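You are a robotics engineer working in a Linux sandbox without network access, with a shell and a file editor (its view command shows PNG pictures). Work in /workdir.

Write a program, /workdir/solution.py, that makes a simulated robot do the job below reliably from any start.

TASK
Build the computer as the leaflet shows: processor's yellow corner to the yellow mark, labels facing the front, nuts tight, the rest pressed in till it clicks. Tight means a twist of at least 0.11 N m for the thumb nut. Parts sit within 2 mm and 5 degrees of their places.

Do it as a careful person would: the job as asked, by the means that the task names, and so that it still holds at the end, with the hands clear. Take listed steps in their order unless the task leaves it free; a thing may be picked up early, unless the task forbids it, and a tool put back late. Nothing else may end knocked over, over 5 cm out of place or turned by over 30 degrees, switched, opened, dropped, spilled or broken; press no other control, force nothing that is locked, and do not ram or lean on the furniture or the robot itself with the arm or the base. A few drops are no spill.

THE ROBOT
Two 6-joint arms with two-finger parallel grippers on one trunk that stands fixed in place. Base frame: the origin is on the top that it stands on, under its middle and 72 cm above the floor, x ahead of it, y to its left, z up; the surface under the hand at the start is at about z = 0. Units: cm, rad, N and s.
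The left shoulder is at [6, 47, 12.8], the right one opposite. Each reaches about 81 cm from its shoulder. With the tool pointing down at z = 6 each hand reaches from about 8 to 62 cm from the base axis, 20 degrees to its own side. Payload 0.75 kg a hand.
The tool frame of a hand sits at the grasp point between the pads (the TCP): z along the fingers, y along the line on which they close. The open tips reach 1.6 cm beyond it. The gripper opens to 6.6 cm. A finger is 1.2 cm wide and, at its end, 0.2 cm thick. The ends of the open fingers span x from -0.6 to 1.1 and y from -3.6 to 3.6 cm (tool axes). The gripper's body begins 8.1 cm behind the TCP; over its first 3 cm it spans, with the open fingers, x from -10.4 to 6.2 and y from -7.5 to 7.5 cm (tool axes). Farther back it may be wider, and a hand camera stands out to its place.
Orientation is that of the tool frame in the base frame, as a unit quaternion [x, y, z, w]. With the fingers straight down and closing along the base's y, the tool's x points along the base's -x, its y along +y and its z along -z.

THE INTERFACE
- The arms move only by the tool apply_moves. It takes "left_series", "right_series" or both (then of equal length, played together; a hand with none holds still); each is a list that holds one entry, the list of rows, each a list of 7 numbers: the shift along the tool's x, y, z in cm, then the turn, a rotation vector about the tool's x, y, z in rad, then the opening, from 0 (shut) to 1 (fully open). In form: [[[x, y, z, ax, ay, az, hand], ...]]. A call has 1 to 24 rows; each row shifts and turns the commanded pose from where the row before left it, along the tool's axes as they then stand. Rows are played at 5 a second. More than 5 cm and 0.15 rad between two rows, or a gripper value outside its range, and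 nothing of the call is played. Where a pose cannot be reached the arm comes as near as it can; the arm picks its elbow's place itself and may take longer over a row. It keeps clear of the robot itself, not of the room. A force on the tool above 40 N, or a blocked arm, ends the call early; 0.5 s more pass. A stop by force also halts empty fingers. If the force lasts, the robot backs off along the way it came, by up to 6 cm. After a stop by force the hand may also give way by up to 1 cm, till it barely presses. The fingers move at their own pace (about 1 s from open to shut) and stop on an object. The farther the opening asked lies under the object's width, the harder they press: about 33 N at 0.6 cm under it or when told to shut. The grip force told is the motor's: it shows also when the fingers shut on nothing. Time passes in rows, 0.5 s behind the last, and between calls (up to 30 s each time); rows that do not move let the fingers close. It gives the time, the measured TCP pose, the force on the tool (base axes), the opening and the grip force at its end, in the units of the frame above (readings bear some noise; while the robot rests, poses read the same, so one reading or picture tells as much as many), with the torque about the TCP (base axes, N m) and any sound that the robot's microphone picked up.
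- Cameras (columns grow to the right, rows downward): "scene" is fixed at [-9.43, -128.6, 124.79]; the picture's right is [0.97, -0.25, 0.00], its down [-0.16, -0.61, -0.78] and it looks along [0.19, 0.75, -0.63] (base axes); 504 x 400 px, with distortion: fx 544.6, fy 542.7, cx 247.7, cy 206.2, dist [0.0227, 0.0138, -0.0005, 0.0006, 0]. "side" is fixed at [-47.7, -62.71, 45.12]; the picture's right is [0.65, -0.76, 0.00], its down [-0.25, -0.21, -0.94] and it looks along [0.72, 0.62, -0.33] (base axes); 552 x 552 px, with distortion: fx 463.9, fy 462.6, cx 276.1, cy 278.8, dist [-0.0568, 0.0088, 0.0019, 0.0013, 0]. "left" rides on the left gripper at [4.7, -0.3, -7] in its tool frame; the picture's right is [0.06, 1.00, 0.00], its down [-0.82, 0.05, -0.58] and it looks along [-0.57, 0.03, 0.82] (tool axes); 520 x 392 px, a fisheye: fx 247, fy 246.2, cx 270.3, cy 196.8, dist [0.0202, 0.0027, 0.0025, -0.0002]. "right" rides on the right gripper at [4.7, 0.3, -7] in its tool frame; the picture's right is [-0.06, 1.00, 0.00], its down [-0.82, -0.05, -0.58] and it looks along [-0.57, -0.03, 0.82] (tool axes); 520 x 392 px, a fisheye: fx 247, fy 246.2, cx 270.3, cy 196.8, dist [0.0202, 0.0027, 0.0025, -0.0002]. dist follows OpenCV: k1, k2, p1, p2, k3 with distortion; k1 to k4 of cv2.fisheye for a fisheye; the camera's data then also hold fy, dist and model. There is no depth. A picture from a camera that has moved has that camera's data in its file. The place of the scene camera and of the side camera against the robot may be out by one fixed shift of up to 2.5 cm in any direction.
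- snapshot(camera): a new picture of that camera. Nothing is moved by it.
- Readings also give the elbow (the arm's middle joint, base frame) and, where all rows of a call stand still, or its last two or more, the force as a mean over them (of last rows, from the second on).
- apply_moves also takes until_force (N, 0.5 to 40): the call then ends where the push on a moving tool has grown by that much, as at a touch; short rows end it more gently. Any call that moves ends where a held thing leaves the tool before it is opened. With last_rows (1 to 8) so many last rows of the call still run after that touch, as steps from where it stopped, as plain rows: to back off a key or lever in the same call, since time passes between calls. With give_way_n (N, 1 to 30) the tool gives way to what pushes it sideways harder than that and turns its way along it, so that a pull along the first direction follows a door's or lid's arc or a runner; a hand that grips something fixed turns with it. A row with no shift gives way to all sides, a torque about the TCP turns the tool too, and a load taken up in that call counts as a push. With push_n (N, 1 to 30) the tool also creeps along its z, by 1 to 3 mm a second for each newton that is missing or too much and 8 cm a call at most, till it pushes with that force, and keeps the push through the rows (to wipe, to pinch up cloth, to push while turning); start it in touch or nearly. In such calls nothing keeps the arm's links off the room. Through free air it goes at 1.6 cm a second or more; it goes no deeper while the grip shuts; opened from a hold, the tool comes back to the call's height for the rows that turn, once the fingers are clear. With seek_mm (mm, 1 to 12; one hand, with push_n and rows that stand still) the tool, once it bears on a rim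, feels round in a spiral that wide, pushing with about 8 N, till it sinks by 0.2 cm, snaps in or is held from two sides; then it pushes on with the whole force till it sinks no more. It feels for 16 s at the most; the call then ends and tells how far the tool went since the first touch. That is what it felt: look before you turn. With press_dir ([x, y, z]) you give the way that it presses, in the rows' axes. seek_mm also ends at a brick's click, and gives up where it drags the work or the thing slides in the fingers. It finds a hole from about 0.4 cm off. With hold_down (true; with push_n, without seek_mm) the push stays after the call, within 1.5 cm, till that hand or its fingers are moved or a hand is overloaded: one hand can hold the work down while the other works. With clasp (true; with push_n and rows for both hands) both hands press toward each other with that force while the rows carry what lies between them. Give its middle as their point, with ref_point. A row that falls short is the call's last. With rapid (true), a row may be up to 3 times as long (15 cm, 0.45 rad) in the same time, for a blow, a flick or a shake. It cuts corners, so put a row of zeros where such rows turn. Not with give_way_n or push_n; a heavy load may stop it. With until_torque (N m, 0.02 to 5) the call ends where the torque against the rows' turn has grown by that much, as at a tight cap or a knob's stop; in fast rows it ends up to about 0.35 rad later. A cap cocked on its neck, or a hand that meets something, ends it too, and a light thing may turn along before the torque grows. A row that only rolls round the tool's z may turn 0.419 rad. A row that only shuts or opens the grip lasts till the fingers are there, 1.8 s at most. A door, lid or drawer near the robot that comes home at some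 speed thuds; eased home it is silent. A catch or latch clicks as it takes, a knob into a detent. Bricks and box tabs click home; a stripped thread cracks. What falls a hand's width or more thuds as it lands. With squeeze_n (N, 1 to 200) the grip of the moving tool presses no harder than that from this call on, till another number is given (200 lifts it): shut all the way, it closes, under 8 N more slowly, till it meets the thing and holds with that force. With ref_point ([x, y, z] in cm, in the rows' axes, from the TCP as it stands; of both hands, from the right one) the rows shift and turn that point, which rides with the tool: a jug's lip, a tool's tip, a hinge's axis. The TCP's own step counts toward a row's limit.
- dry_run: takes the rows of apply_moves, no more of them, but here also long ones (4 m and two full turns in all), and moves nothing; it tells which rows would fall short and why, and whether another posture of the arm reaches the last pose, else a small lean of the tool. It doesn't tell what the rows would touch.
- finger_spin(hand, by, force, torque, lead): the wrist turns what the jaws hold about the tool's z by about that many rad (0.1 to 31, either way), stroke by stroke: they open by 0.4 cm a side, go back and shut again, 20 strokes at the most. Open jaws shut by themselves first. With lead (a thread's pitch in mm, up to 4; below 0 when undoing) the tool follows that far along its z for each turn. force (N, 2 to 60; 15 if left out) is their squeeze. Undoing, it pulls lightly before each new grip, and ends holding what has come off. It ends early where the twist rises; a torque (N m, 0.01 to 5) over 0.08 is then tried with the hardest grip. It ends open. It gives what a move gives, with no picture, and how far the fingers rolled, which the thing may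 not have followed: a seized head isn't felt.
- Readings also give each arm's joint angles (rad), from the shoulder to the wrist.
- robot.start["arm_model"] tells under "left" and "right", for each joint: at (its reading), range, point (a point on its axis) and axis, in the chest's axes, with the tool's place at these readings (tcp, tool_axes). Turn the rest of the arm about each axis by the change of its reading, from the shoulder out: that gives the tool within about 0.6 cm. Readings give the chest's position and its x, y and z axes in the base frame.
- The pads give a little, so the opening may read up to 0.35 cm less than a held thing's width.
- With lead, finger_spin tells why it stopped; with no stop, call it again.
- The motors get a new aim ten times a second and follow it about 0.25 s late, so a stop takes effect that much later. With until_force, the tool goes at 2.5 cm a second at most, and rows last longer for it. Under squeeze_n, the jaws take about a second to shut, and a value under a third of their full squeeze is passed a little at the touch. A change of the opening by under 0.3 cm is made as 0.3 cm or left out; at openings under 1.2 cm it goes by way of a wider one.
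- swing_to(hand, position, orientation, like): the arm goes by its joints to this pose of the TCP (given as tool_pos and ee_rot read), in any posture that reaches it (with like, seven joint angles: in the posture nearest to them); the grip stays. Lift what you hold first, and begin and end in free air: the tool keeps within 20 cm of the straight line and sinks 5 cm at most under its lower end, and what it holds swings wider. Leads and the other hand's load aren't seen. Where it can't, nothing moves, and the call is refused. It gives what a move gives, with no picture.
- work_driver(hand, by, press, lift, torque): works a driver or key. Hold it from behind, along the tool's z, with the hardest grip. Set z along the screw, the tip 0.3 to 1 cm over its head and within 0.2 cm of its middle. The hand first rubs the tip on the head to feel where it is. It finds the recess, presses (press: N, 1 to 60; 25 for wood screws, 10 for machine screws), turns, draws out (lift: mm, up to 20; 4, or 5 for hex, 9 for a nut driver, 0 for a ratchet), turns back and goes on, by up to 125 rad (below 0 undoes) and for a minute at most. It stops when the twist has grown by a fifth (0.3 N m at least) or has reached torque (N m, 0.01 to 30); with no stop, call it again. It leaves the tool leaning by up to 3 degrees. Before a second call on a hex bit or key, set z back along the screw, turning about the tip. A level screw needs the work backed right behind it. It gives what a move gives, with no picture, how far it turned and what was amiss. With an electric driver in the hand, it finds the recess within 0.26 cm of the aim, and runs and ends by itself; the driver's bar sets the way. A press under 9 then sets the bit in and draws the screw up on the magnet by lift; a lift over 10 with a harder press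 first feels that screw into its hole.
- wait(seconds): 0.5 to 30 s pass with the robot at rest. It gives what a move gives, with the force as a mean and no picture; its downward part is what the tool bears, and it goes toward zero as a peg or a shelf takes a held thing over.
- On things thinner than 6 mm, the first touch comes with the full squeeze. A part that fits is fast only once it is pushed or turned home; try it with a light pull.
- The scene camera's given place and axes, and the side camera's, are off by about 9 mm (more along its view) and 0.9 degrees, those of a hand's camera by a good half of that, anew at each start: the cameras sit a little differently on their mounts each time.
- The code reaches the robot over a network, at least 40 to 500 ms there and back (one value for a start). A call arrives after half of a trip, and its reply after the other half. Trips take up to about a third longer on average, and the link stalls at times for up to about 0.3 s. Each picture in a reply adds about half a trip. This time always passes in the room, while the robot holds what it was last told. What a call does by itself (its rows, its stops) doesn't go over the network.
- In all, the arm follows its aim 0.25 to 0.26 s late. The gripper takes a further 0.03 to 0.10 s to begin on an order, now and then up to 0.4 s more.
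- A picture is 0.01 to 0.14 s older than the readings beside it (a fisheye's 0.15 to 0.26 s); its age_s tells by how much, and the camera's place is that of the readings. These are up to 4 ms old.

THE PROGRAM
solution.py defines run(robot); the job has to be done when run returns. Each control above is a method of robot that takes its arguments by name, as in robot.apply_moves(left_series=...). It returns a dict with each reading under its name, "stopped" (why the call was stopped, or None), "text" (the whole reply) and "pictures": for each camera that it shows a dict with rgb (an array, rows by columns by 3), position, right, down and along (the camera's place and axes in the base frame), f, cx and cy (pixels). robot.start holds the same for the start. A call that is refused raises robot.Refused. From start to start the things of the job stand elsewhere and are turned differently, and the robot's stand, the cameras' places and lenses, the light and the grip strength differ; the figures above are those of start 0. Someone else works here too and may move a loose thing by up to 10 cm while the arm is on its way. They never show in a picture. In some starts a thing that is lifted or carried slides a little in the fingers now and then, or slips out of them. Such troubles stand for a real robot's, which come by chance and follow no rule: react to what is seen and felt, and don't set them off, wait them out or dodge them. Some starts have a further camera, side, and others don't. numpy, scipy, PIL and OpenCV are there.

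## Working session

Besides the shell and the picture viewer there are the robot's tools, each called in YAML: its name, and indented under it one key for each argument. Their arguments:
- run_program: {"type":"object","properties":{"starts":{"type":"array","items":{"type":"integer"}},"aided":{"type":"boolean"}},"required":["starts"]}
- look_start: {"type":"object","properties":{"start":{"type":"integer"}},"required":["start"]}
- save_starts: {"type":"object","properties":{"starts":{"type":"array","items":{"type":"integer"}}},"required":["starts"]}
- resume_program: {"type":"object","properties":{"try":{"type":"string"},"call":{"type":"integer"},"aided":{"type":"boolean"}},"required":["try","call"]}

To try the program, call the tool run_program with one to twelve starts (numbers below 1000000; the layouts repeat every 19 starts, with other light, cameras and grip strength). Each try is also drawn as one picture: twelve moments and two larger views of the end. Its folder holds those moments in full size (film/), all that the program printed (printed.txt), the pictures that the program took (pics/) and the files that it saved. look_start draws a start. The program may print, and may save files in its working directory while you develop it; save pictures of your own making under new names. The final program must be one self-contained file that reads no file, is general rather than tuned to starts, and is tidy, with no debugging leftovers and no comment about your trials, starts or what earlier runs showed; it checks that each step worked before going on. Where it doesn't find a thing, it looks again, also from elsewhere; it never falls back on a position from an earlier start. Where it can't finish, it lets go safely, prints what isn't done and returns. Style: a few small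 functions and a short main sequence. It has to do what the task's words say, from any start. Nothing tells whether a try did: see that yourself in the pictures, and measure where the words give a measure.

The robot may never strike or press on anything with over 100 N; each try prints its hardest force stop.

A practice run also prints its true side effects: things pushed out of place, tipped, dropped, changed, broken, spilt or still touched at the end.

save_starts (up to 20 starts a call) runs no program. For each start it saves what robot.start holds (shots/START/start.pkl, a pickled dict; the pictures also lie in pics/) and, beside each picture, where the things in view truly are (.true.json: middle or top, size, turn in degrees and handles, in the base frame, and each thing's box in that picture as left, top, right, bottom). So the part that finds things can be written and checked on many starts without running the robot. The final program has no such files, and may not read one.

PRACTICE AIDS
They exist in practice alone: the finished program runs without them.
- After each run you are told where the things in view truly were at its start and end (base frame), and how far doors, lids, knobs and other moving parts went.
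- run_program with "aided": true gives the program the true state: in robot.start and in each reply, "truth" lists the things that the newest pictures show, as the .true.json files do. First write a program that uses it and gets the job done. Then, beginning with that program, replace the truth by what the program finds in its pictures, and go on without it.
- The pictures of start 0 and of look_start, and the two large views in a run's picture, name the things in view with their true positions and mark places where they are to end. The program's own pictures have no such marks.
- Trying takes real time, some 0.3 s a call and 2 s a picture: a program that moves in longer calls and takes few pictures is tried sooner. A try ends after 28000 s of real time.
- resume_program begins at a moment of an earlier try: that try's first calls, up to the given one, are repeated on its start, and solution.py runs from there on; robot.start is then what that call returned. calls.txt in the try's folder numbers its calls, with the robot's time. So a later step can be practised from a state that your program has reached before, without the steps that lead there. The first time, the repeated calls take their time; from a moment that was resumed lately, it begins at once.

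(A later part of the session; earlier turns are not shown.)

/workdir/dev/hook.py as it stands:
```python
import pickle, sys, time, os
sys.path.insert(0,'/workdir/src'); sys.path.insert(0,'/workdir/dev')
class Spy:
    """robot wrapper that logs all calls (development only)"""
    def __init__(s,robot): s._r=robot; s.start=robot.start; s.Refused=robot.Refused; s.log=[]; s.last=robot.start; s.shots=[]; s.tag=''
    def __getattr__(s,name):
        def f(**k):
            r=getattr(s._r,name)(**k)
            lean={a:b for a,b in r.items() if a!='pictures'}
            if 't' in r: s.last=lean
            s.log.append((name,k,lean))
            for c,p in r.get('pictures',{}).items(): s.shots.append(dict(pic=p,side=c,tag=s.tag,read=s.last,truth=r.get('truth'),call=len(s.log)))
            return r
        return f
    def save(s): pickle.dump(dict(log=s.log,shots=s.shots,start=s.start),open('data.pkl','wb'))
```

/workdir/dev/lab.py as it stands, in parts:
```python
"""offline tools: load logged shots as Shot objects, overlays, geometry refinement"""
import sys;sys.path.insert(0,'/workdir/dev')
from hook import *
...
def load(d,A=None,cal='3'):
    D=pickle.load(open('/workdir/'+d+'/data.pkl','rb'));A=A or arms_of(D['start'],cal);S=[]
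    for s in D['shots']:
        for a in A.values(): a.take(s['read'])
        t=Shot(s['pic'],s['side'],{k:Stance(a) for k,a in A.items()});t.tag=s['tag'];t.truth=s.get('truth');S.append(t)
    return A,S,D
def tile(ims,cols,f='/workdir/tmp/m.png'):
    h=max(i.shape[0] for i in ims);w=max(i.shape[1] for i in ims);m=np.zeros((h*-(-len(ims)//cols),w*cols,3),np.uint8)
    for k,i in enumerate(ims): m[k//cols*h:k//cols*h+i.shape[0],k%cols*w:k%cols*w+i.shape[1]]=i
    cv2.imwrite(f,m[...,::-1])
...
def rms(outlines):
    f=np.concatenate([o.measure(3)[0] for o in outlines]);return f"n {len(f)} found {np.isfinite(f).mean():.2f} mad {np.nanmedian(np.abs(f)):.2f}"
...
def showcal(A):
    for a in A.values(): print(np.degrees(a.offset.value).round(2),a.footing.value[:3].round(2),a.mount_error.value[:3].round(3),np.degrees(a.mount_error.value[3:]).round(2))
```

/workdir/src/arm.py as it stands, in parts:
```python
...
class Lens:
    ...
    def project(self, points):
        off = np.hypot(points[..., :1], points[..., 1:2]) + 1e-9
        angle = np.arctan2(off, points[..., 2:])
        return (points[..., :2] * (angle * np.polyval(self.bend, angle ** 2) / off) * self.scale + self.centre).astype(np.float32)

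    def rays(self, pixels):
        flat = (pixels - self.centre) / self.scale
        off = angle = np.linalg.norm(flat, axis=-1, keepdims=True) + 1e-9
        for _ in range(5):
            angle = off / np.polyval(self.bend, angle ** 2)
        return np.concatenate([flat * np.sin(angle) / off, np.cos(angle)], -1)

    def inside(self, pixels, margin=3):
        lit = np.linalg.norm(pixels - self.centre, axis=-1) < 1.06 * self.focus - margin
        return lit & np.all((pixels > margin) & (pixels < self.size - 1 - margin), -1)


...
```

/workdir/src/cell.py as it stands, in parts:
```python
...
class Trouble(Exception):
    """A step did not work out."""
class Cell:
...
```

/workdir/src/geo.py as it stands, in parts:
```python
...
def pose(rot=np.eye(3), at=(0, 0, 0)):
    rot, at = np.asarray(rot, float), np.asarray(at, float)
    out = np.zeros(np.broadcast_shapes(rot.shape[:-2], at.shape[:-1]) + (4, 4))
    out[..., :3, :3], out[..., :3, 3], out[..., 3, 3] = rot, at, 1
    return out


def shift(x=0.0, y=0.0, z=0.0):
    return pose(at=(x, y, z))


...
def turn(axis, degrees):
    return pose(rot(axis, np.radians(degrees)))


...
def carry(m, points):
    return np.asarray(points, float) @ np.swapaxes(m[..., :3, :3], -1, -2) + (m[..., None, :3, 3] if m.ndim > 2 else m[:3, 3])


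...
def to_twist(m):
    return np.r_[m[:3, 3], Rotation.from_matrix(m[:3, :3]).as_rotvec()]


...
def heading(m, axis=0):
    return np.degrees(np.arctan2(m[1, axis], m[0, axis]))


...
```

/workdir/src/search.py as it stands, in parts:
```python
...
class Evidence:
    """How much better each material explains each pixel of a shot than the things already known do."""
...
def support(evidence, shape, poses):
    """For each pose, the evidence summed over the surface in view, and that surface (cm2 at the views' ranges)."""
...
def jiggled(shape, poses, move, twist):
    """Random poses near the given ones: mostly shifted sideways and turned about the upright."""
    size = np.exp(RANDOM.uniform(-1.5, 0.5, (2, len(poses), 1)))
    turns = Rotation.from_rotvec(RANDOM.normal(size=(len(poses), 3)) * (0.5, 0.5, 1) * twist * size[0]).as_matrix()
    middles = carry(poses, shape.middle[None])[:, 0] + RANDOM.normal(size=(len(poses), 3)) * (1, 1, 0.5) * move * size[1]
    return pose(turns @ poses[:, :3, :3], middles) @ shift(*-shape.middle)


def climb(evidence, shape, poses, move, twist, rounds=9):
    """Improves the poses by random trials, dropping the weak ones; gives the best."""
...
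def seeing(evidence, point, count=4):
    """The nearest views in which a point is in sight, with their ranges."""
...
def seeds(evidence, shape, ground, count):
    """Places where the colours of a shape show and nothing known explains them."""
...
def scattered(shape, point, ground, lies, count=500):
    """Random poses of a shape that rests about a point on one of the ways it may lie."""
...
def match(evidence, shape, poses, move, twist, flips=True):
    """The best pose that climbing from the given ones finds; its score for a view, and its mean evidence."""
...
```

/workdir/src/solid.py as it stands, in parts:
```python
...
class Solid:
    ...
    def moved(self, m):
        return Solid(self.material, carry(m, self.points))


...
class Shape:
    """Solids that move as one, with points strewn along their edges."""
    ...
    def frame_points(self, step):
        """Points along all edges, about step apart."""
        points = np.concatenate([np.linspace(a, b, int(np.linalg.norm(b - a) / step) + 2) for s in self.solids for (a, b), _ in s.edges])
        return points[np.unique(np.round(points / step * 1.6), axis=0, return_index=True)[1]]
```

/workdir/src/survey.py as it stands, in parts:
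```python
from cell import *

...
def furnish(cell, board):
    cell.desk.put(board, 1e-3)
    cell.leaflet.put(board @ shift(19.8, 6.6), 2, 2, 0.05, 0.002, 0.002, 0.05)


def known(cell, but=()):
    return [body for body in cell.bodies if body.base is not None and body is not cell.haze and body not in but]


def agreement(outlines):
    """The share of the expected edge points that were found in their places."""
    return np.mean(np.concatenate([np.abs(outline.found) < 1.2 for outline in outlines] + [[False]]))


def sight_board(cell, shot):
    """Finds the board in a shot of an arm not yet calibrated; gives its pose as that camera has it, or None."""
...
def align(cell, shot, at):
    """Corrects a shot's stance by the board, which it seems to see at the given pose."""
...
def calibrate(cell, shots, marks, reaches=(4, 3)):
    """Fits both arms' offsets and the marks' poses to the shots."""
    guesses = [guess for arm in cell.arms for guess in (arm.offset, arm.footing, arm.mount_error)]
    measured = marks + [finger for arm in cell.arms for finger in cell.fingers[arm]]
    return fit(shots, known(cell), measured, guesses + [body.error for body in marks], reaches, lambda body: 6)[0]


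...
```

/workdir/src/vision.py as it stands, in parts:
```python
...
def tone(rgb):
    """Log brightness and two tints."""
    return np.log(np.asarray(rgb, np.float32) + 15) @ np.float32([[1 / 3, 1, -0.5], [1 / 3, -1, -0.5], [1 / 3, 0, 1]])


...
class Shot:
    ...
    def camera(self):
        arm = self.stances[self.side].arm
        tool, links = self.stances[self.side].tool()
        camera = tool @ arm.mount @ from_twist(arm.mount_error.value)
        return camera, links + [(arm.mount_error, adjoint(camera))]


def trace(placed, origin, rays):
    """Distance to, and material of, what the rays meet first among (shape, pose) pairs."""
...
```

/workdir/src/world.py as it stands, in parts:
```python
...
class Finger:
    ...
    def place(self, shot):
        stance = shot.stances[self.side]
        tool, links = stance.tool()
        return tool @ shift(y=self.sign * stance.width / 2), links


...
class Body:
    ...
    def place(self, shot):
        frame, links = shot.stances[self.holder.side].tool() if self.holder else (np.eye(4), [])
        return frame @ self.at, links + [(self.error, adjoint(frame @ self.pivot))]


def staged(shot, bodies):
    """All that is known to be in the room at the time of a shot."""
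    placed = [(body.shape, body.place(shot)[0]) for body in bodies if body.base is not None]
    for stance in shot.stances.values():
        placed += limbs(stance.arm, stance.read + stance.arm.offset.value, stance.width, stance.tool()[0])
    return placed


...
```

run_program:
  starts: [11,14]
  aided: true

```text
start 11: the program ran to its end; ended at 186 s after 83 calls; force stops 0; side effects: none; picture: runs/010_start11/film.png
truly, at the start (base frame, cm): processor middle [21.2, -18.5, 1.5], turned -11.0 degrees; heat sink middle [43.5, -27.0, 1.8], turned -63.0 degrees; thumb nut middle [27.3, -15.7, 1.5], turned -37.0 degrees; thumb nut middle [27.2, -20.2, 2.6], turned -91.0 degrees; thumb nut middle [27.1, -23.7, 2.6], turned -91.0 degrees; thumb nut middle [27.0, -27.2, 2.6], turned -91.0 degrees; cooling fan middle [10.3, 5.2, 0.8], turned -104.0 degrees; memory stick middle [31.7, 32.9, 2.3], turned -27.0 degrees; memory stick middle [29.7, 28.9, 2.3], turned -27.0 degrees; graphics card middle [36.2, 42.0, 4.1], turned -117.0 degrees; network card middle [30.8, 39.9, 2.9], turned -94.0 degrees; disk drive middle [30.9, -31.3, 5.6], turned -91.0 degrees; disk drive middle [35.5, -31.4, 5.6], turned -91.0 degrees; coin cell middle [21.0, -23.3, 1.5], turned -91.0 degrees; beeper middle [17.3, -42.0, 0.6], turned -127.0 degrees; parts holder middle [28.5, -25.2, 1.3], turned -91.0 degrees
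truly, at the end (base frame, cm): processor middle [21.2, -18.5, 1.5], turned -11.0 degrees; heat sink middle [43.5, -27.0, 1.8], turned -63.0 degrees; thumb nut middle [27.3, -15.7, 1.5], turned -37.0 degrees; thumb nut middle [27.2, -20.2, 2.6], turned -91.0 degrees; thumb nut middle [27.1, -23.7, 2.6], turned -91.0 degrees; thumb nut middle [27.0, -27.2, 2.6], turned -91.0 degrees; cooling fan middle [10.3, 5.2, 0.8], turned -104.0 degrees; memory stick middle [31.7, 32.9, 2.3], turned -27.0 degrees; memory stick middle [29.7, 28.9, 2.3], turned -27.0 degrees; graphics card middle [36.2, 42.0, 4.1], turned -117.0 degrees; network card middle [30.8, 39.9, 2.9], turned -94.0 degrees; disk drive middle [30.9, -31.3, 5.6], turned -91.0 degrees; disk drive middle [35.5, -31.4, 5.6], turned -91.0 degrees; coin cell middle [21.0, -23.3, 1.5], turned -91.0 degrees; beeper middle [17.3, -42.0, 0.6], turned -127.0 degrees; mainboard frame middle [33.8, 4.0, 2.5], turned -90.0 degrees
right 5 14 3
left 16 43 8
[34.06  3.85 -0.  ] 54 186.2
[ 1.1 -0.2  0.1 -3.  -0.4 -3.6] [0.03 0.02 0.08] [0.09 0.68 0.45]
[-0.3  0.1 -0.2 -0.2  0.4 -0.9] [-0.03 -0.01  0.04] [-0.11 -0.25  0.45]

start 14: the program ran to its end; ended at 216 s after 86 calls; force stops 0; side effects: none; picture: runs/010_start14/film.png
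truly, at the start (base frame, cm): processor middle [23.1, -21.8, 1.5], turned -1.0 degrees; heat sink middle [53.3, -38.7, 1.7], turned 47.0 degrees; thumb nut middle [28.7, -17.2, 1.5], turned 155.0 degrees; thumb nut middle [29.3, -22.3, 2.6], turned -81.0 degrees; thumb nut middle [29.8, -25.8, 2.6], turned -81.0 degrees; thumb nut middle [30.4, -29.2, 2.6], turned -81.0 degrees; cooling fan middle [25.5, -36.6, 1.4], turned -22.0 degrees; memory stick middle [30.1, 35.5, 2.3], turned 25.0 degrees; memory stick middle [32.0, 31.4, 2.3], turned 25.0 degrees; graphics card middle [25.9, 44.7, 4.1], turned -65.0 degrees; network card middle [28.5, 40.5, 3.7], turned -65.0 degrees; disk drive middle [34.9, -32.6, 5.6], turned -81.0 degrees; disk drive middle [39.5, -31.8, 5.6], turned -81.0 degrees; coin cell middle [23.8, -26.5, 1.5], turned -81.0 degrees; beeper middle [16.3, -2.4, 0.6], turned 178.0 degrees; mainboard frame middle [33.8, 4.0, 2.5], turned -90.0 degrees
truly, at the end (base frame, cm): processor middle [23.1, -21.8, 1.5], turned -1.0 degrees; heat sink middle [53.3, -38.7, 1.7], turned 47.0 degrees; thumb nut middle [28.7, -17.2, 1.5], turned 155.0 degrees; thumb nut middle [29.3, -22.3, 2.6], turned -81.0 degrees; thumb nut middle [29.8, -25.8, 2.6], turned -81.0 degrees; thumb nut middle [30.4, -29.2, 2.6], turned -81.0 degrees; cooling fan middle [25.5, -36.6, 1.4], turned -22.0 degrees; memory stick middle [30.1, 35.5, 2.3], turned 25.0 degrees; memory stick middle [32.0, 31.4, 2.3], turned 25.0 degrees; graphics card middle [25.9, 44.7, 4.1], turned -65.0 degrees; network card middle [28.5, 40.5, 3.7], turned -65.0 degrees; disk drive middle [34.9, -32.6, 5.6], turned -81.0 degrees; disk drive middle [39.5, -31.8, 5.6], turned -81.0 degrees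; coin cell middle [23.8, -26.5, 1.5], turned -81.0 degrees; beeper middle [16.3, -2.4, 0.6], turned 178.0 degrees; parts holder middle [31.5, -27.0, 1.3], turned -81.0 degrees
right 5 17 4
left 16 48 8
[33.5  4.3 -0. ] 61 215.3
[-0.8  0.1  0.5  3.8  1.2 -0.6] [-0.01 -0.15  0.1 ] [ 0.1  -0.19  0.16]
[-0.2 -0.5  0.4  1.4  0.2 -4.4] [0.02 0.12 0.06] [0.14 0.01 0.75]
```

```bash
cd /workdir/dev && cat >> lab.py <<'E'
def recell(run):
    """a Cell calibrated on the logged board shots of a run; and all its shots"""
    import survey
    D=pickle.load(open('/workdir/'+run+'/data.pkl','rb'))
    class R: start=D['start']
    cell=survey.Cell(R);A={a.side:a for a in cell.arms};_,S,_=load(run,A);used=[]
    for side in('right','left'):
        n=0
        for s in S:
            if s.side!=side or s.tag!='board': continue
            at=cell.board.at if n>1 else survey.sight_board(cell,s)
            if at is not None and cell.board.base is None: cell.board.put(shift(*at[:2,3])@turn(2,heading(at)),5,5,.03,.001,.001,.2);survey.furnish(cell,cell.board.at)
            if at is not None and survey.align(cell,s,at): n+=1;used.append(s);survey.calibrate(cell,used,[cell.board],(4,));survey.furnish(cell,cell.board.at)
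    return cell,S,used,D
def raw(shot,bodies=(),gamma=.7):
    im=np.ascontiguousarray((255*(np.clip(shot.rgb,0,255)/255.)**gamma).astype(np.uint8));C=shot.camera()[0]
    placed=staged(shot,bodies)
    for b in bodies:
        if b.base is None or b.name in('stand','haze'): continue
        W=carry(b.place(shot)[0],b.shape.frame_points(.35));q=W-C[:3,3];far=np.linalg.norm(q,axis=1);W=W[trace(placed,C[:3,3],q/far[:,None])[0]>far-.05]
        px=shot.lens.project(carry(inv(C),W));px=px[shot.lens.inside(px)].round().astype(int);im[px[:,1],px[:,0]]=(255,0,255)
    return np.ascontiguousarray(im[::-1,::-1])
E
cat > t1.py <<'E'
from lab import *
from survey import *
cell,S,used,D=recell('runs/010_start11');showcal({a.side:a for a in cell.arms})
tile([cv2.resize(raw(s,cell.bodies),None,fx=.75,fy=.75,interpolation=cv2.INTER_AREA) for s in S if s.tag=='table'],4)
E
python t1.py
```

```text
[ 1.09 -0.18  0.08 -2.98 -0.42 -3.61] [0.03 0.02 0.08] [0.087 0.68  0.445] [-0.1   0.58  0.09]
[-0.27  0.11 -0.22 -0.19  0.44 -0.86] [-0.03 -0.01  0.04] [-0.116 -0.246  0.445] [ 0.46 -0.07  0.28]
```

View /workdir/tmp/m.png

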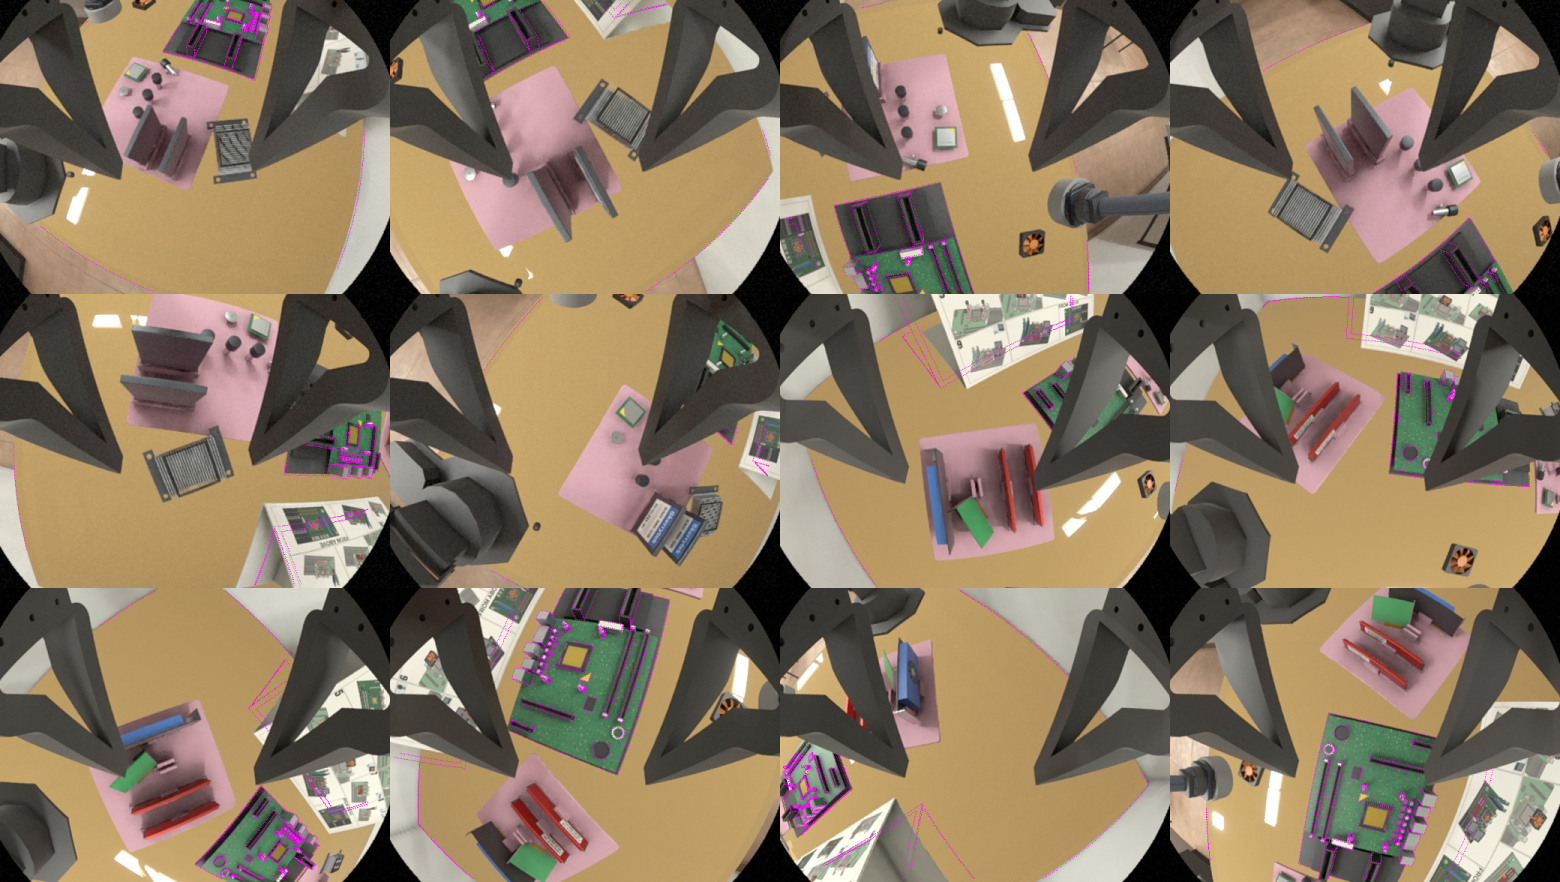

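```bash
cd /workdir
cat > src/parts.py <<'E'
from cell import *


# ---------------------------------------------------------------- the parts

ROUND = pose(rot(2, np.radians(np.arange(0, 360, 15))))
SQUARE, TWOFOLD, KEYED = ROUND[::6], ROUND[::12], ROUND[:1]


class Part(Body):
    """A part, its seat on the board, the turns under which it is the same, and where a holder offers it."""

    def __init__(self, name, shape, seat, alike, holder=None, home=None):
        super().__init__(name, shape)
        self.seat, self.alike, self.mat, self.home, self.done = shift(*seat), alike, holder, home, False


def kit(tray, rack):
    """All parts in the leaflet's order."""
    return [Part("beeper", BEEPER, (-8.0, 9.73, PCB), ROUND),
            Part("coin cell", COIN, (-6.59, 12.74, PCB + 0.1), ROUND, tray, shift(-7.6, 1.7, 1.3)),
            Part("processor", PROCESSOR, (1.8, 0.7, PCB + 0.35), KEYED, tray, shift(-7.5, 6.5, 1.3) @ turn(2, 80)),
            Part("heat sink", SINK, (1.8, 0.7, PCB + 0.72), TWOFOLD),
            *[Part("thumb nut", NUT, (*STUDS[i], PCB + 1.36), ROUND, tray, shift(-1.5, y, 0.6)) for i, y in ((0, -2), (3, 1.5), (1, 5), (2, 8.5))],
            Part("fan", FAN, (1.8, 0.7, PCB + 3.74), SQUARE),
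            *[Part("memory stick", MEMORY, (x, 1.11, PCB + 0.1), KEYED, rack, shift(0, y, 0.6) @ turn(2, 90)) for x, y in ((-5.6, -7.25), (-7.8, -2.75))],
            Part("network card", NETWORK, (5.78, 13.74, PCB + 0.3), KEYED, rack, shift(0, 1.75, 0.6)),
            Part("graphics card", GRAPHICS, (2.0, 9.84, PCB + 0.3), KEYED, rack, shift(0, 6.7, 0.6)),
            *[Part("drive", DRIVE, (x, -11.0, PCB - 1.0), KEYED, tray, shift(home, -6, 0.6)) for x, home in ((4, 7.1), (-4, 2.5))]]
E
sed -i 's/^from cell import \*/from parts import */' src/survey.py
cat > src/finder.py <<'E'
from survey import *


# ---------------------------------------------------------------- finding the leaflet, the holders and the parts

SHEET = Shape(LEAFLET.solids[0])


def level(at):
    return shift(*at[:2, 3]) @ turn(2, heading(at))


def adopt(evidence, body):
    for view in evidence:
        view.add([(body.shape, body.at)])


def find_leaflet(cell, evidence):
    x, y, yaw = np.mgrid[15:27:1.5, -20:21:1.5, -0.2:0.21:0.1].reshape(3, -1)
    views = [(view, 40) for view in evidence]
    at = climb(views, SHEET, cell.board.at @ pose(rot(2, yaw), np.c_[x, y, 0 * x]), 0.7, 0.02)
    cell.leaflet.put(level(at), 2, 2, 0.05, 0.002, 0.002, 0.05)
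    fit([view.shot for view in evidence], known(cell), [cell.leaflet], [cell.leaflet.error], (12, 8, 4), lambda body: 10)
    adopt(evidence, cell.leaflet)


def find_holder(cell, evidence, holder):
    """Finds a holder by its mat, and its turn by the parts that it should offer."""
    full = Shape(*holder.shape.solids, *[s.moved(part.home) for part in cell.parts if part.mat is holder for s in part.shape.solids])
    found = []
    for point in seeds(evidence, holder.shape, cell.ground([cell.haze]), 2):
        views = seeing(evidence, point, 5)
        x, y, yaw = np.mgrid[-6:6.1:1.5, -6:6.1:1.5, 0:6.28:0.17].reshape(3, -1)
        at = climb(views, full, pose(rot(2, yaw), np.c_[x, y, 0 * x] + point * (1, 1, 0)), 0.7, 0.04)
        found.append((np.divide(*support(views, full, at[None]))[0], level(at)))
    quality, at = max(found, key=lambda f: f[0], default=(0, None))
    print(holder.name,[round(f[0],2) for f in found])
    if quality < 1:
        raise Trouble("a parts holder was not found")
    holder.put(at, 1, 1, 0.02, 0.001, 0.001, 0.1)
    fit([view.shot for view in evidence], known(cell), [holder], [holder.error], (10, 6, 4), lambda body: 8)
    adopt(evidence, holder)


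def at_home(evidence, part):
    return match(evidence, part.shape, jiggled(part.shape, np.tile(part.mat.at @ part.home, (30, 1, 1)), 0.3, 0.05), 0.25, 0.06, False)


def anywhere(cell, evidence, part, count=4):
    ground = cell.ground([cell.haze, part])
    lies = np.concatenate([CUBE, KEYED.repeat(12, 0)])
    return [match(evidence, part.shape, scattered(part.shape, point, ground, lies), np.linalg.norm(part.shape.high - part.shape.low) / 10, 0.3)
            for point in seeds(evidence, part.shape, ground, count)]
E
cat > dev/t1.py <<'E'
from lab import *
from finder import *
run=sys.argv[1]
cell,S,used,D=recell(run);cell.parts=kit(cell.tray,cell.rack);cell.bodies+=cell.parts;cell.leaflet.base=None;t=time.time()
T=[s for s in S if s.tag=='table'];ev=[Evidence(s,staged(s,known(cell))) for s in T]
find_leaflet(cell,ev);print((inv(cell.board.at)@cell.leaflet.at)[:3,3].round(1),round(heading(cell.leaflet.at)),time.time()-t)
for h in(cell.tray,cell.rack): find_holder(cell,ev,h);print(h.at[:3,3].round(1),round(heading(h.at)),time.time()-t)
calibrate(cell,used+T,[cell.board,cell.tray,cell.rack]);showcal({a.side:a for a in cell.arms})
ev=[Evidence(s,staged(s,known(cell))) for s in T]
def show(p,f): print(p.name,carry(f[0],p.shape.middle).round(1),round(heading(f[0])),'up',f[0][:3,2].round(1),round(f[1],1),round(float(f[2]),2),round(time.time()-t))
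for p in sorted(cell.parts,key=lambda p:-np.prod(p.shape.high-p.shape.low)):
    if p.mat:
        f=at_home(ev,p);show(p,f)
        if f[2]>1.2: p.put(f[0],.3,.05);adopt(ev,p)
for p in sorted(cell.parts,key=lambda p:-np.prod(p.shape.high-p.shape.low)):
    if p.base is None:
        F=sorted(anywhere(cell,ev,p),key=lambda f:-f[1])
        for f in F[:2]: show(p,f)
        if F: p.put(F[0][0],.3,.05);adopt(ev,p)
tile([cv2.resize(raw(s,cell.bodies),None,fx=.75,fy=.75,interpolation=cv2.INTER_AREA) for s in T],4)
E
cd dev; python t1.py runs/010_start11
```

```text
[16.   2.7  0. ] -2 2.838219404220581
tray [np.float64(2.9), np.float64(1.88)]
[ 28.6 -25.4  -0. ] -1 4.056667327880859
rack [np.float64(2.0), np.float64(1.59)]
[33.1 35.3  0. ] -26 5.220855712890625
[ 0.93 -0.01 -0.06 -3.04 -0.44 -3.62] [0.04 0.18 0.13] [0.083 0.687 0.449] [-0.03  0.61  0.1 ]
[-0.14  0.34 -0.37 -0.25  0.43 -0.53] [-0.05 -0.17  0.12] [-0.14  -0.248  0.449] [0.46 0.09 0.3 ]
graphics card [36.5 42.   4.1] -25 up [-0.   0.1  1. ] 66.0 1.79 9
network card [31.9 38.8  3.5] -28 up [ 0. -0.  1.] 11.0 1.21 9
drive [ 35.4 -31.5   5.8] -1 up [0.1 0.  1. ] 17.3 1.52 9
drive [ 30.4 -31.6   5.5] -2 up [0.1 0.  1. ] 11.8 0.75 10
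memory stick [29.9 28.8  2.3] 64 up [0. 0. 1.] 32.4 1.7 10
memory stick [31.8 32.9  2.5] 64 up [-0. -0.  1.] 30.4 1.72 10
thumb nut [ 27.2 -27.5   2.5] -8 up [-0.1 -0.   1. ] 5.0 1.32 10
thumb nut [ 26.8 -23.9   3.2] -4 up [0.1 0.  1. ] 0.9 0.27 10
thumb nut [ 26.9 -20.2   3. ] -4 up [ 0.  -0.1  1. ] 1.0 0.25 10
thumb nut [ 27.8 -16.3   2.3] 0 up [-0.  -0.1  1. ] 3.1 1.14 10
processor [ 21.4 -18.8   1.6] 75 up [0. 0. 1.] 25.4 2.31 10
coin cell [ 21.  -23.6   1.6] 7 up [-0. -0.  1.] 6.5 2.51 11
heat sink [ 43.6 -27.2   1.5] 25 up [0. 0. 1.] 146.2 2.73 11
heat sink [32.2 39.1  4.7] 3 up [-0.1  1.  -0. ] 21.7 0.98 11
drive [29.2 39.2 -0.5] 32 up [-0.9  0.4 -0.1] 8.4 1.98 11
drive [68.5 -3.   1.9] 0 up [ 0.8 -0.6  0. ] 0.0 0.0 11
fan [31.9 39.2 -0.4] 172 up [-0.1 -0.2  1. ] 12.4 1.75 12
fan [10.2  5.   0.8] 72 up [-0.1 -0.   1. ] 10.2 0.58 12
thumb nut [ 27.3 -15.8   1. ] 21 up [-0.9  0.5  0.1] 7.3 1.89 13
thumb nut [32.4 39.3  2.7] 129 up [-0.8  0.4 -0.4] 6.4 1.98 13
thumb nut [32.1 39.2  1.6] 164 up [-0.8  0.5 -0.3] 7.9 2.17 14
thumb nut [32.4 39.2  2.6] 177 up [-0.9  0.4 -0.3] 6.1 1.96 14
thumb nut [12.1  4.   0.8] -36 up [-0.4 -0.9 -0. ] 4.1 0.96 15
thumb nut [68.8 -4.9  0.5] 161 up [0.3 0.9 0.1] 4.0 1.58 15
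beeper [68.1 -4.5  1.2] 76 up [ 0.6 -0.2 -0.8] 2.9 2.65 16
beeper [27.8 38.7  1.8] 119 up [-0.1  0.2  1. ] 2.9 2.0 16
```

```bash
cd /workdir/dev && cat >> t1.py <<'E'
tg=[(27.2,-22,2),(33,-31.4,5),(10.3,5.2,.8),(31,39.5,2)];ims=[]
for p in tg:
    vs=seeing(ev,np.array(p),4)
    ims+=[view(v.shot,p,6,[b for b in cell.parts],260) for v,_ in vs]+[np.zeros((260,260,3),np.uint8)]*(4-len(vs))
tile(ims,4)
E
python t1.py runs/010_start11 >/dev/null
```

```text
(no output)
```

View /workdir/tmp/m.png

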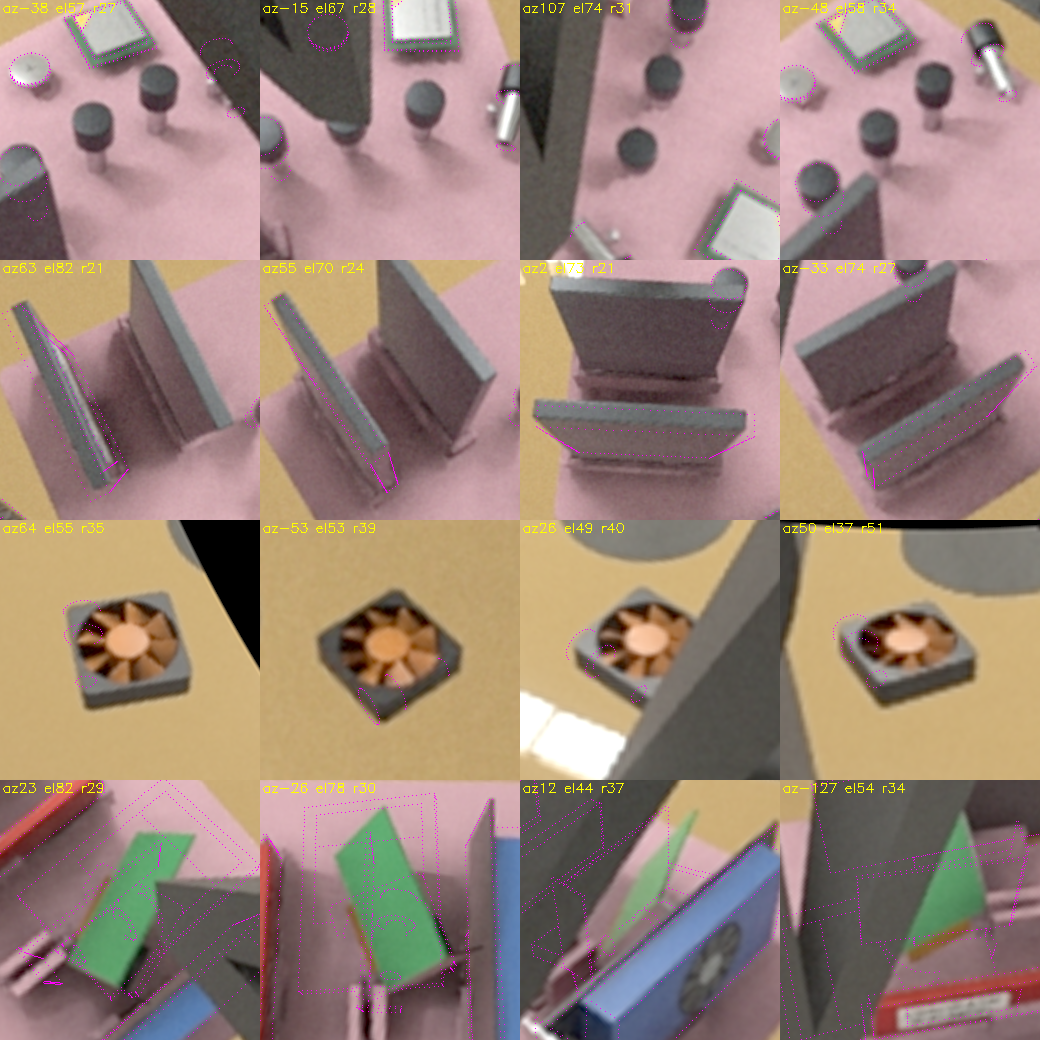

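```bash
cd /workdir/dev && cat > c1.py <<'E'
from lab import *
from finder import *
out={m:[] for m in MATERIALS}
def harvest(S,bodies):
    for s in S:
        C=s.camera()[0];px=np.stack(np.mgrid[:392:2,:520:2][::-1],-1);rays=s.lens.rays(px).reshape(-1,3)@C[:3,:3].T
        d,m=trace(staged(s,bodies),C[:3,3],rays);d=d.reshape(px.shape[:2]);m=m.reshape(px.shape[:2]).astype(np.uint8)
        ok=(cv2.erode(m,np.ones((3,3)))==cv2.dilate(m,np.ones((3,3))))&s.lens.inside(px,8)&(d<42)&(d>11)&~s.glare[::2,::2]
        loose=np.isfinite(trace([(b.shape,b.at) for b in bodies if getattr(b,'loose',0) and b.base is not None],C[:3,3],rays)[0]).reshape(ok.shape)
        for name,i in INDEX.items():
            k=ok&(m==i)&(loose if name in('black','metal') else True)
            v=s.rgb[::2,::2][k];out[name].append(v[RANDOM.permutation(len(v))[:1500]])
for run,loose in(('runs/010_start11',{'heat sink':(43.6,-27.2,25),'fan':(10.3,5.2,76)}),('runs/010_start14',{'heat sink':(53.3,-38.7,137)})):
    cell,S,used,D=recell(run);cell.parts=kit(cell.tray,cell.rack);cell.bodies+=cell.parts;cell.leaflet.base=None
    T=[s for s in S if s.tag=='table'];ev=[Evidence(s,staged(s,known(cell))) for s in T]
    find_leaflet(cell,ev)
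    for h in(cell.tray,cell.rack): find_holder(cell,ev,h)
    P=[]
    for i,p in enumerate(cell.parts):
        p.loose=1
        if p.name in loose: x,y,a=loose[p.name];p.put(shift(x,y,0 if p.name=='fan' else -.1)@turn(2,a),.3,.05);P.append(p)
        elif p.mat and i!=7 and (p.name!='network card' or '14' in run): p.put(p.mat.at@p.home,.15,.02);P.append(p)
    o,_=fit(T,known(cell),P+[cell.tray,cell.rack,cell.board],[b.error for b in P+[cell.tray,cell.rack]],(5,3,2));print(rms(o))
    for p in P:
        if p.mat: print(p.name,to_twist(inv(p.mat.at@p.home)@p.at).round(2),round(agreement([x for x in o if x.body is p]),2))
    harvest(T,known(cell))
pickle.dump(out,open('../tmp/cols.pkl','wb'))
E
python c1.py; cat > c2.py <<'E'
from lab import *
out=pickle.load(open('../tmp/cols.pkl','rb'))
for name,v in out.items():
    v=np.concatenate(v)
    if len(v)<50 or name=='unknown': print(name,len(v));continue
    t=tone(v).astype(float);K=3 if name in('black','metal') else 2
    mu=t[np.argsort(t[:,0])[(np.linspace(.15,.85,K)*len(t)).astype(int)]];sd=np.tile([.3,.06,.06],(K,1));w=np.ones(K)/K*.95
    for _ in range(60):
        L=np.exp(-.5*(((t[:,None]-mu)/sd)**2).sum(-1))/sd.prod(1)*w;r=L/(L.sum(1,keepdims=True)+.05/(1*.4*.4));w=r.mean(0)
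        mu=(r.T@t)/r.sum(0)[:,None];sd=np.sqrt((r[...,None]*(t[:,None]-mu)**2).sum(0)/r.sum(0)[:,None]+1e-4)
    M=np.array([[1/3,1,-.5],[1/3,-1,-.5],[1/3,0,1]])
    print(name,len(v),*[f"{w[k]:.2f} {(np.exp(mu[k]@np.linalg.inv(M))-15).round().astype(int)} {sd[k].round(2)}" for k in range(K)],sep=' | ')
E
python c2.py
```

```text
tray [np.float64(2.9), np.float64(1.88)]
rack [np.float64(2.0), np.float64(1.59)]
n 9604 found 0.91 mad 0.21
coin cell [-0.01  0.02  0.03 -0.   -0.    0.  ] 0.91
processor [ 0.05 -0.01  0.07 -0.   -0.   -0.  ] 0.77
thumb nut [-0.03  0.04 -0.03  0.    0.01  0.  ] 0.78
thumb nut [-0.02  0.04 -0.03  0.    0.01  0.  ] 0.69
thumb nut [-0.03  0.04 -0.06  0.    0.01  0.  ] 0.69
memory stick [-0.07 -0.01 -0.01  0.    0.    0.  ] 0.89
memory stick [-0.01 -0.01  0.03 -0.   -0.02  0.  ] 0.85
graphics card [-0.   -0.06 -0.04 -0.03 -0.    0.  ] 0.66
drive [-0.01  0.06  0.    0.   -0.   -0.  ] 0.87
drive [-0.    0.04  0.02  0.    0.   -0.01] 0.92
tray [np.float64(2.81), np.float64(2.36)]
rack [np.float64(2.35), np.float64(1.35)]
n 8565 found 0.90 mad 0.26
coin cell [-0.03  0.06  0.04  0.   -0.    0.  ] 0.86
processor [ 0.06 -0.01  0.09 -0.   -0.   -0.  ] 0.74
thumb nut [-0.04  0.04 -0.05  0.    0.    0.  ] 0.72
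thumb nut [-0.03  0.03 -0.04  0.    0.    0.  ] 0.73
thumb nut [-0.02  0.06 -0.08  0.01  0.   -0.  ] 0.72
memory stick [-0.   -0.06 -0.02  0.01 -0.01 -0.  ] 0.78
memory stick [-0.01 -0.02  0.01  0.   -0.01 -0.  ] 0.87
network card [ 0.24  0.09 -0.11 -0.    0.02  0.  ] 0.65
graphics card [-0.   -0.07 -0.02 -0.02  0.01  0.  ] 0.74
drive [ 0.02  0.08  0.05  0.   -0.01 -0.  ] 0.72
drive [-0.04  0.11  0.02  0.01  0.   -0.01] 0.87
unknown 32585
table | 36000 | 0.04 [182 143  80] [0.03 0.01 0.03] | 0.94 [165 126  68] [0.05 0.01 0.02]
pink | 33752 | 0.31 [102  69  72] [0.32 0.03 0.02] | 0.64 [181 127 134] [0.11 0.02 0.02]
board | 11402 | 0.76 [44 90 56] [0.09 0.05 0.02] | 0.24 [56 92 62] [0.24 0.09 0.03]
green | 292 | 0.77 [44 77 43] [0.1  0.08 0.02] | 0.20 [73 87 60] [0.07 0.04 0.02]
black | 10822 | 0.49 [49 35 36] [0.18 0.06 0.03] | 0.13 [43 36 35] [0.24 0.06 0.06] | 0.35 [61 62 62] [0.2  0.03 0.03]
grey | 813 | 0.29 [128 126 117] [0.06 0.02 0.02] | 0.70 [180 180 172] [0.12 0.01 0.02]
metal | 3793 | 0.17 [86 74 67] [0.23 0.09 0.05] | 0.20 [64 63 59] [0.14 0.02 0.02] | 0.61 [95 95 90] [0.14 0.02 0.02]
white | 2215 | 0.39 [149 141 127] [0.27 0.02 0.03] | 0.60 [231 224 201] [0.05 0.01 0.02]
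red | 1513 | 0.25 [99 15 12] [0.16 0.09 0.05] | 0.71 [114  29  26] [0.27 0.1  0.09]
blue | 1187 | 0.48 [ 58  74 111] [0.31 0.11 0.13] | 0.44 [ 49  84 143] [0.06 0.03 0.02]
orange 16
gold | 494 | 0.10 [147 116  42] [0.14 0.02 0.03] | 0.90 [152 118  39] [0.08 0.01 0.03]
yellow 3
```

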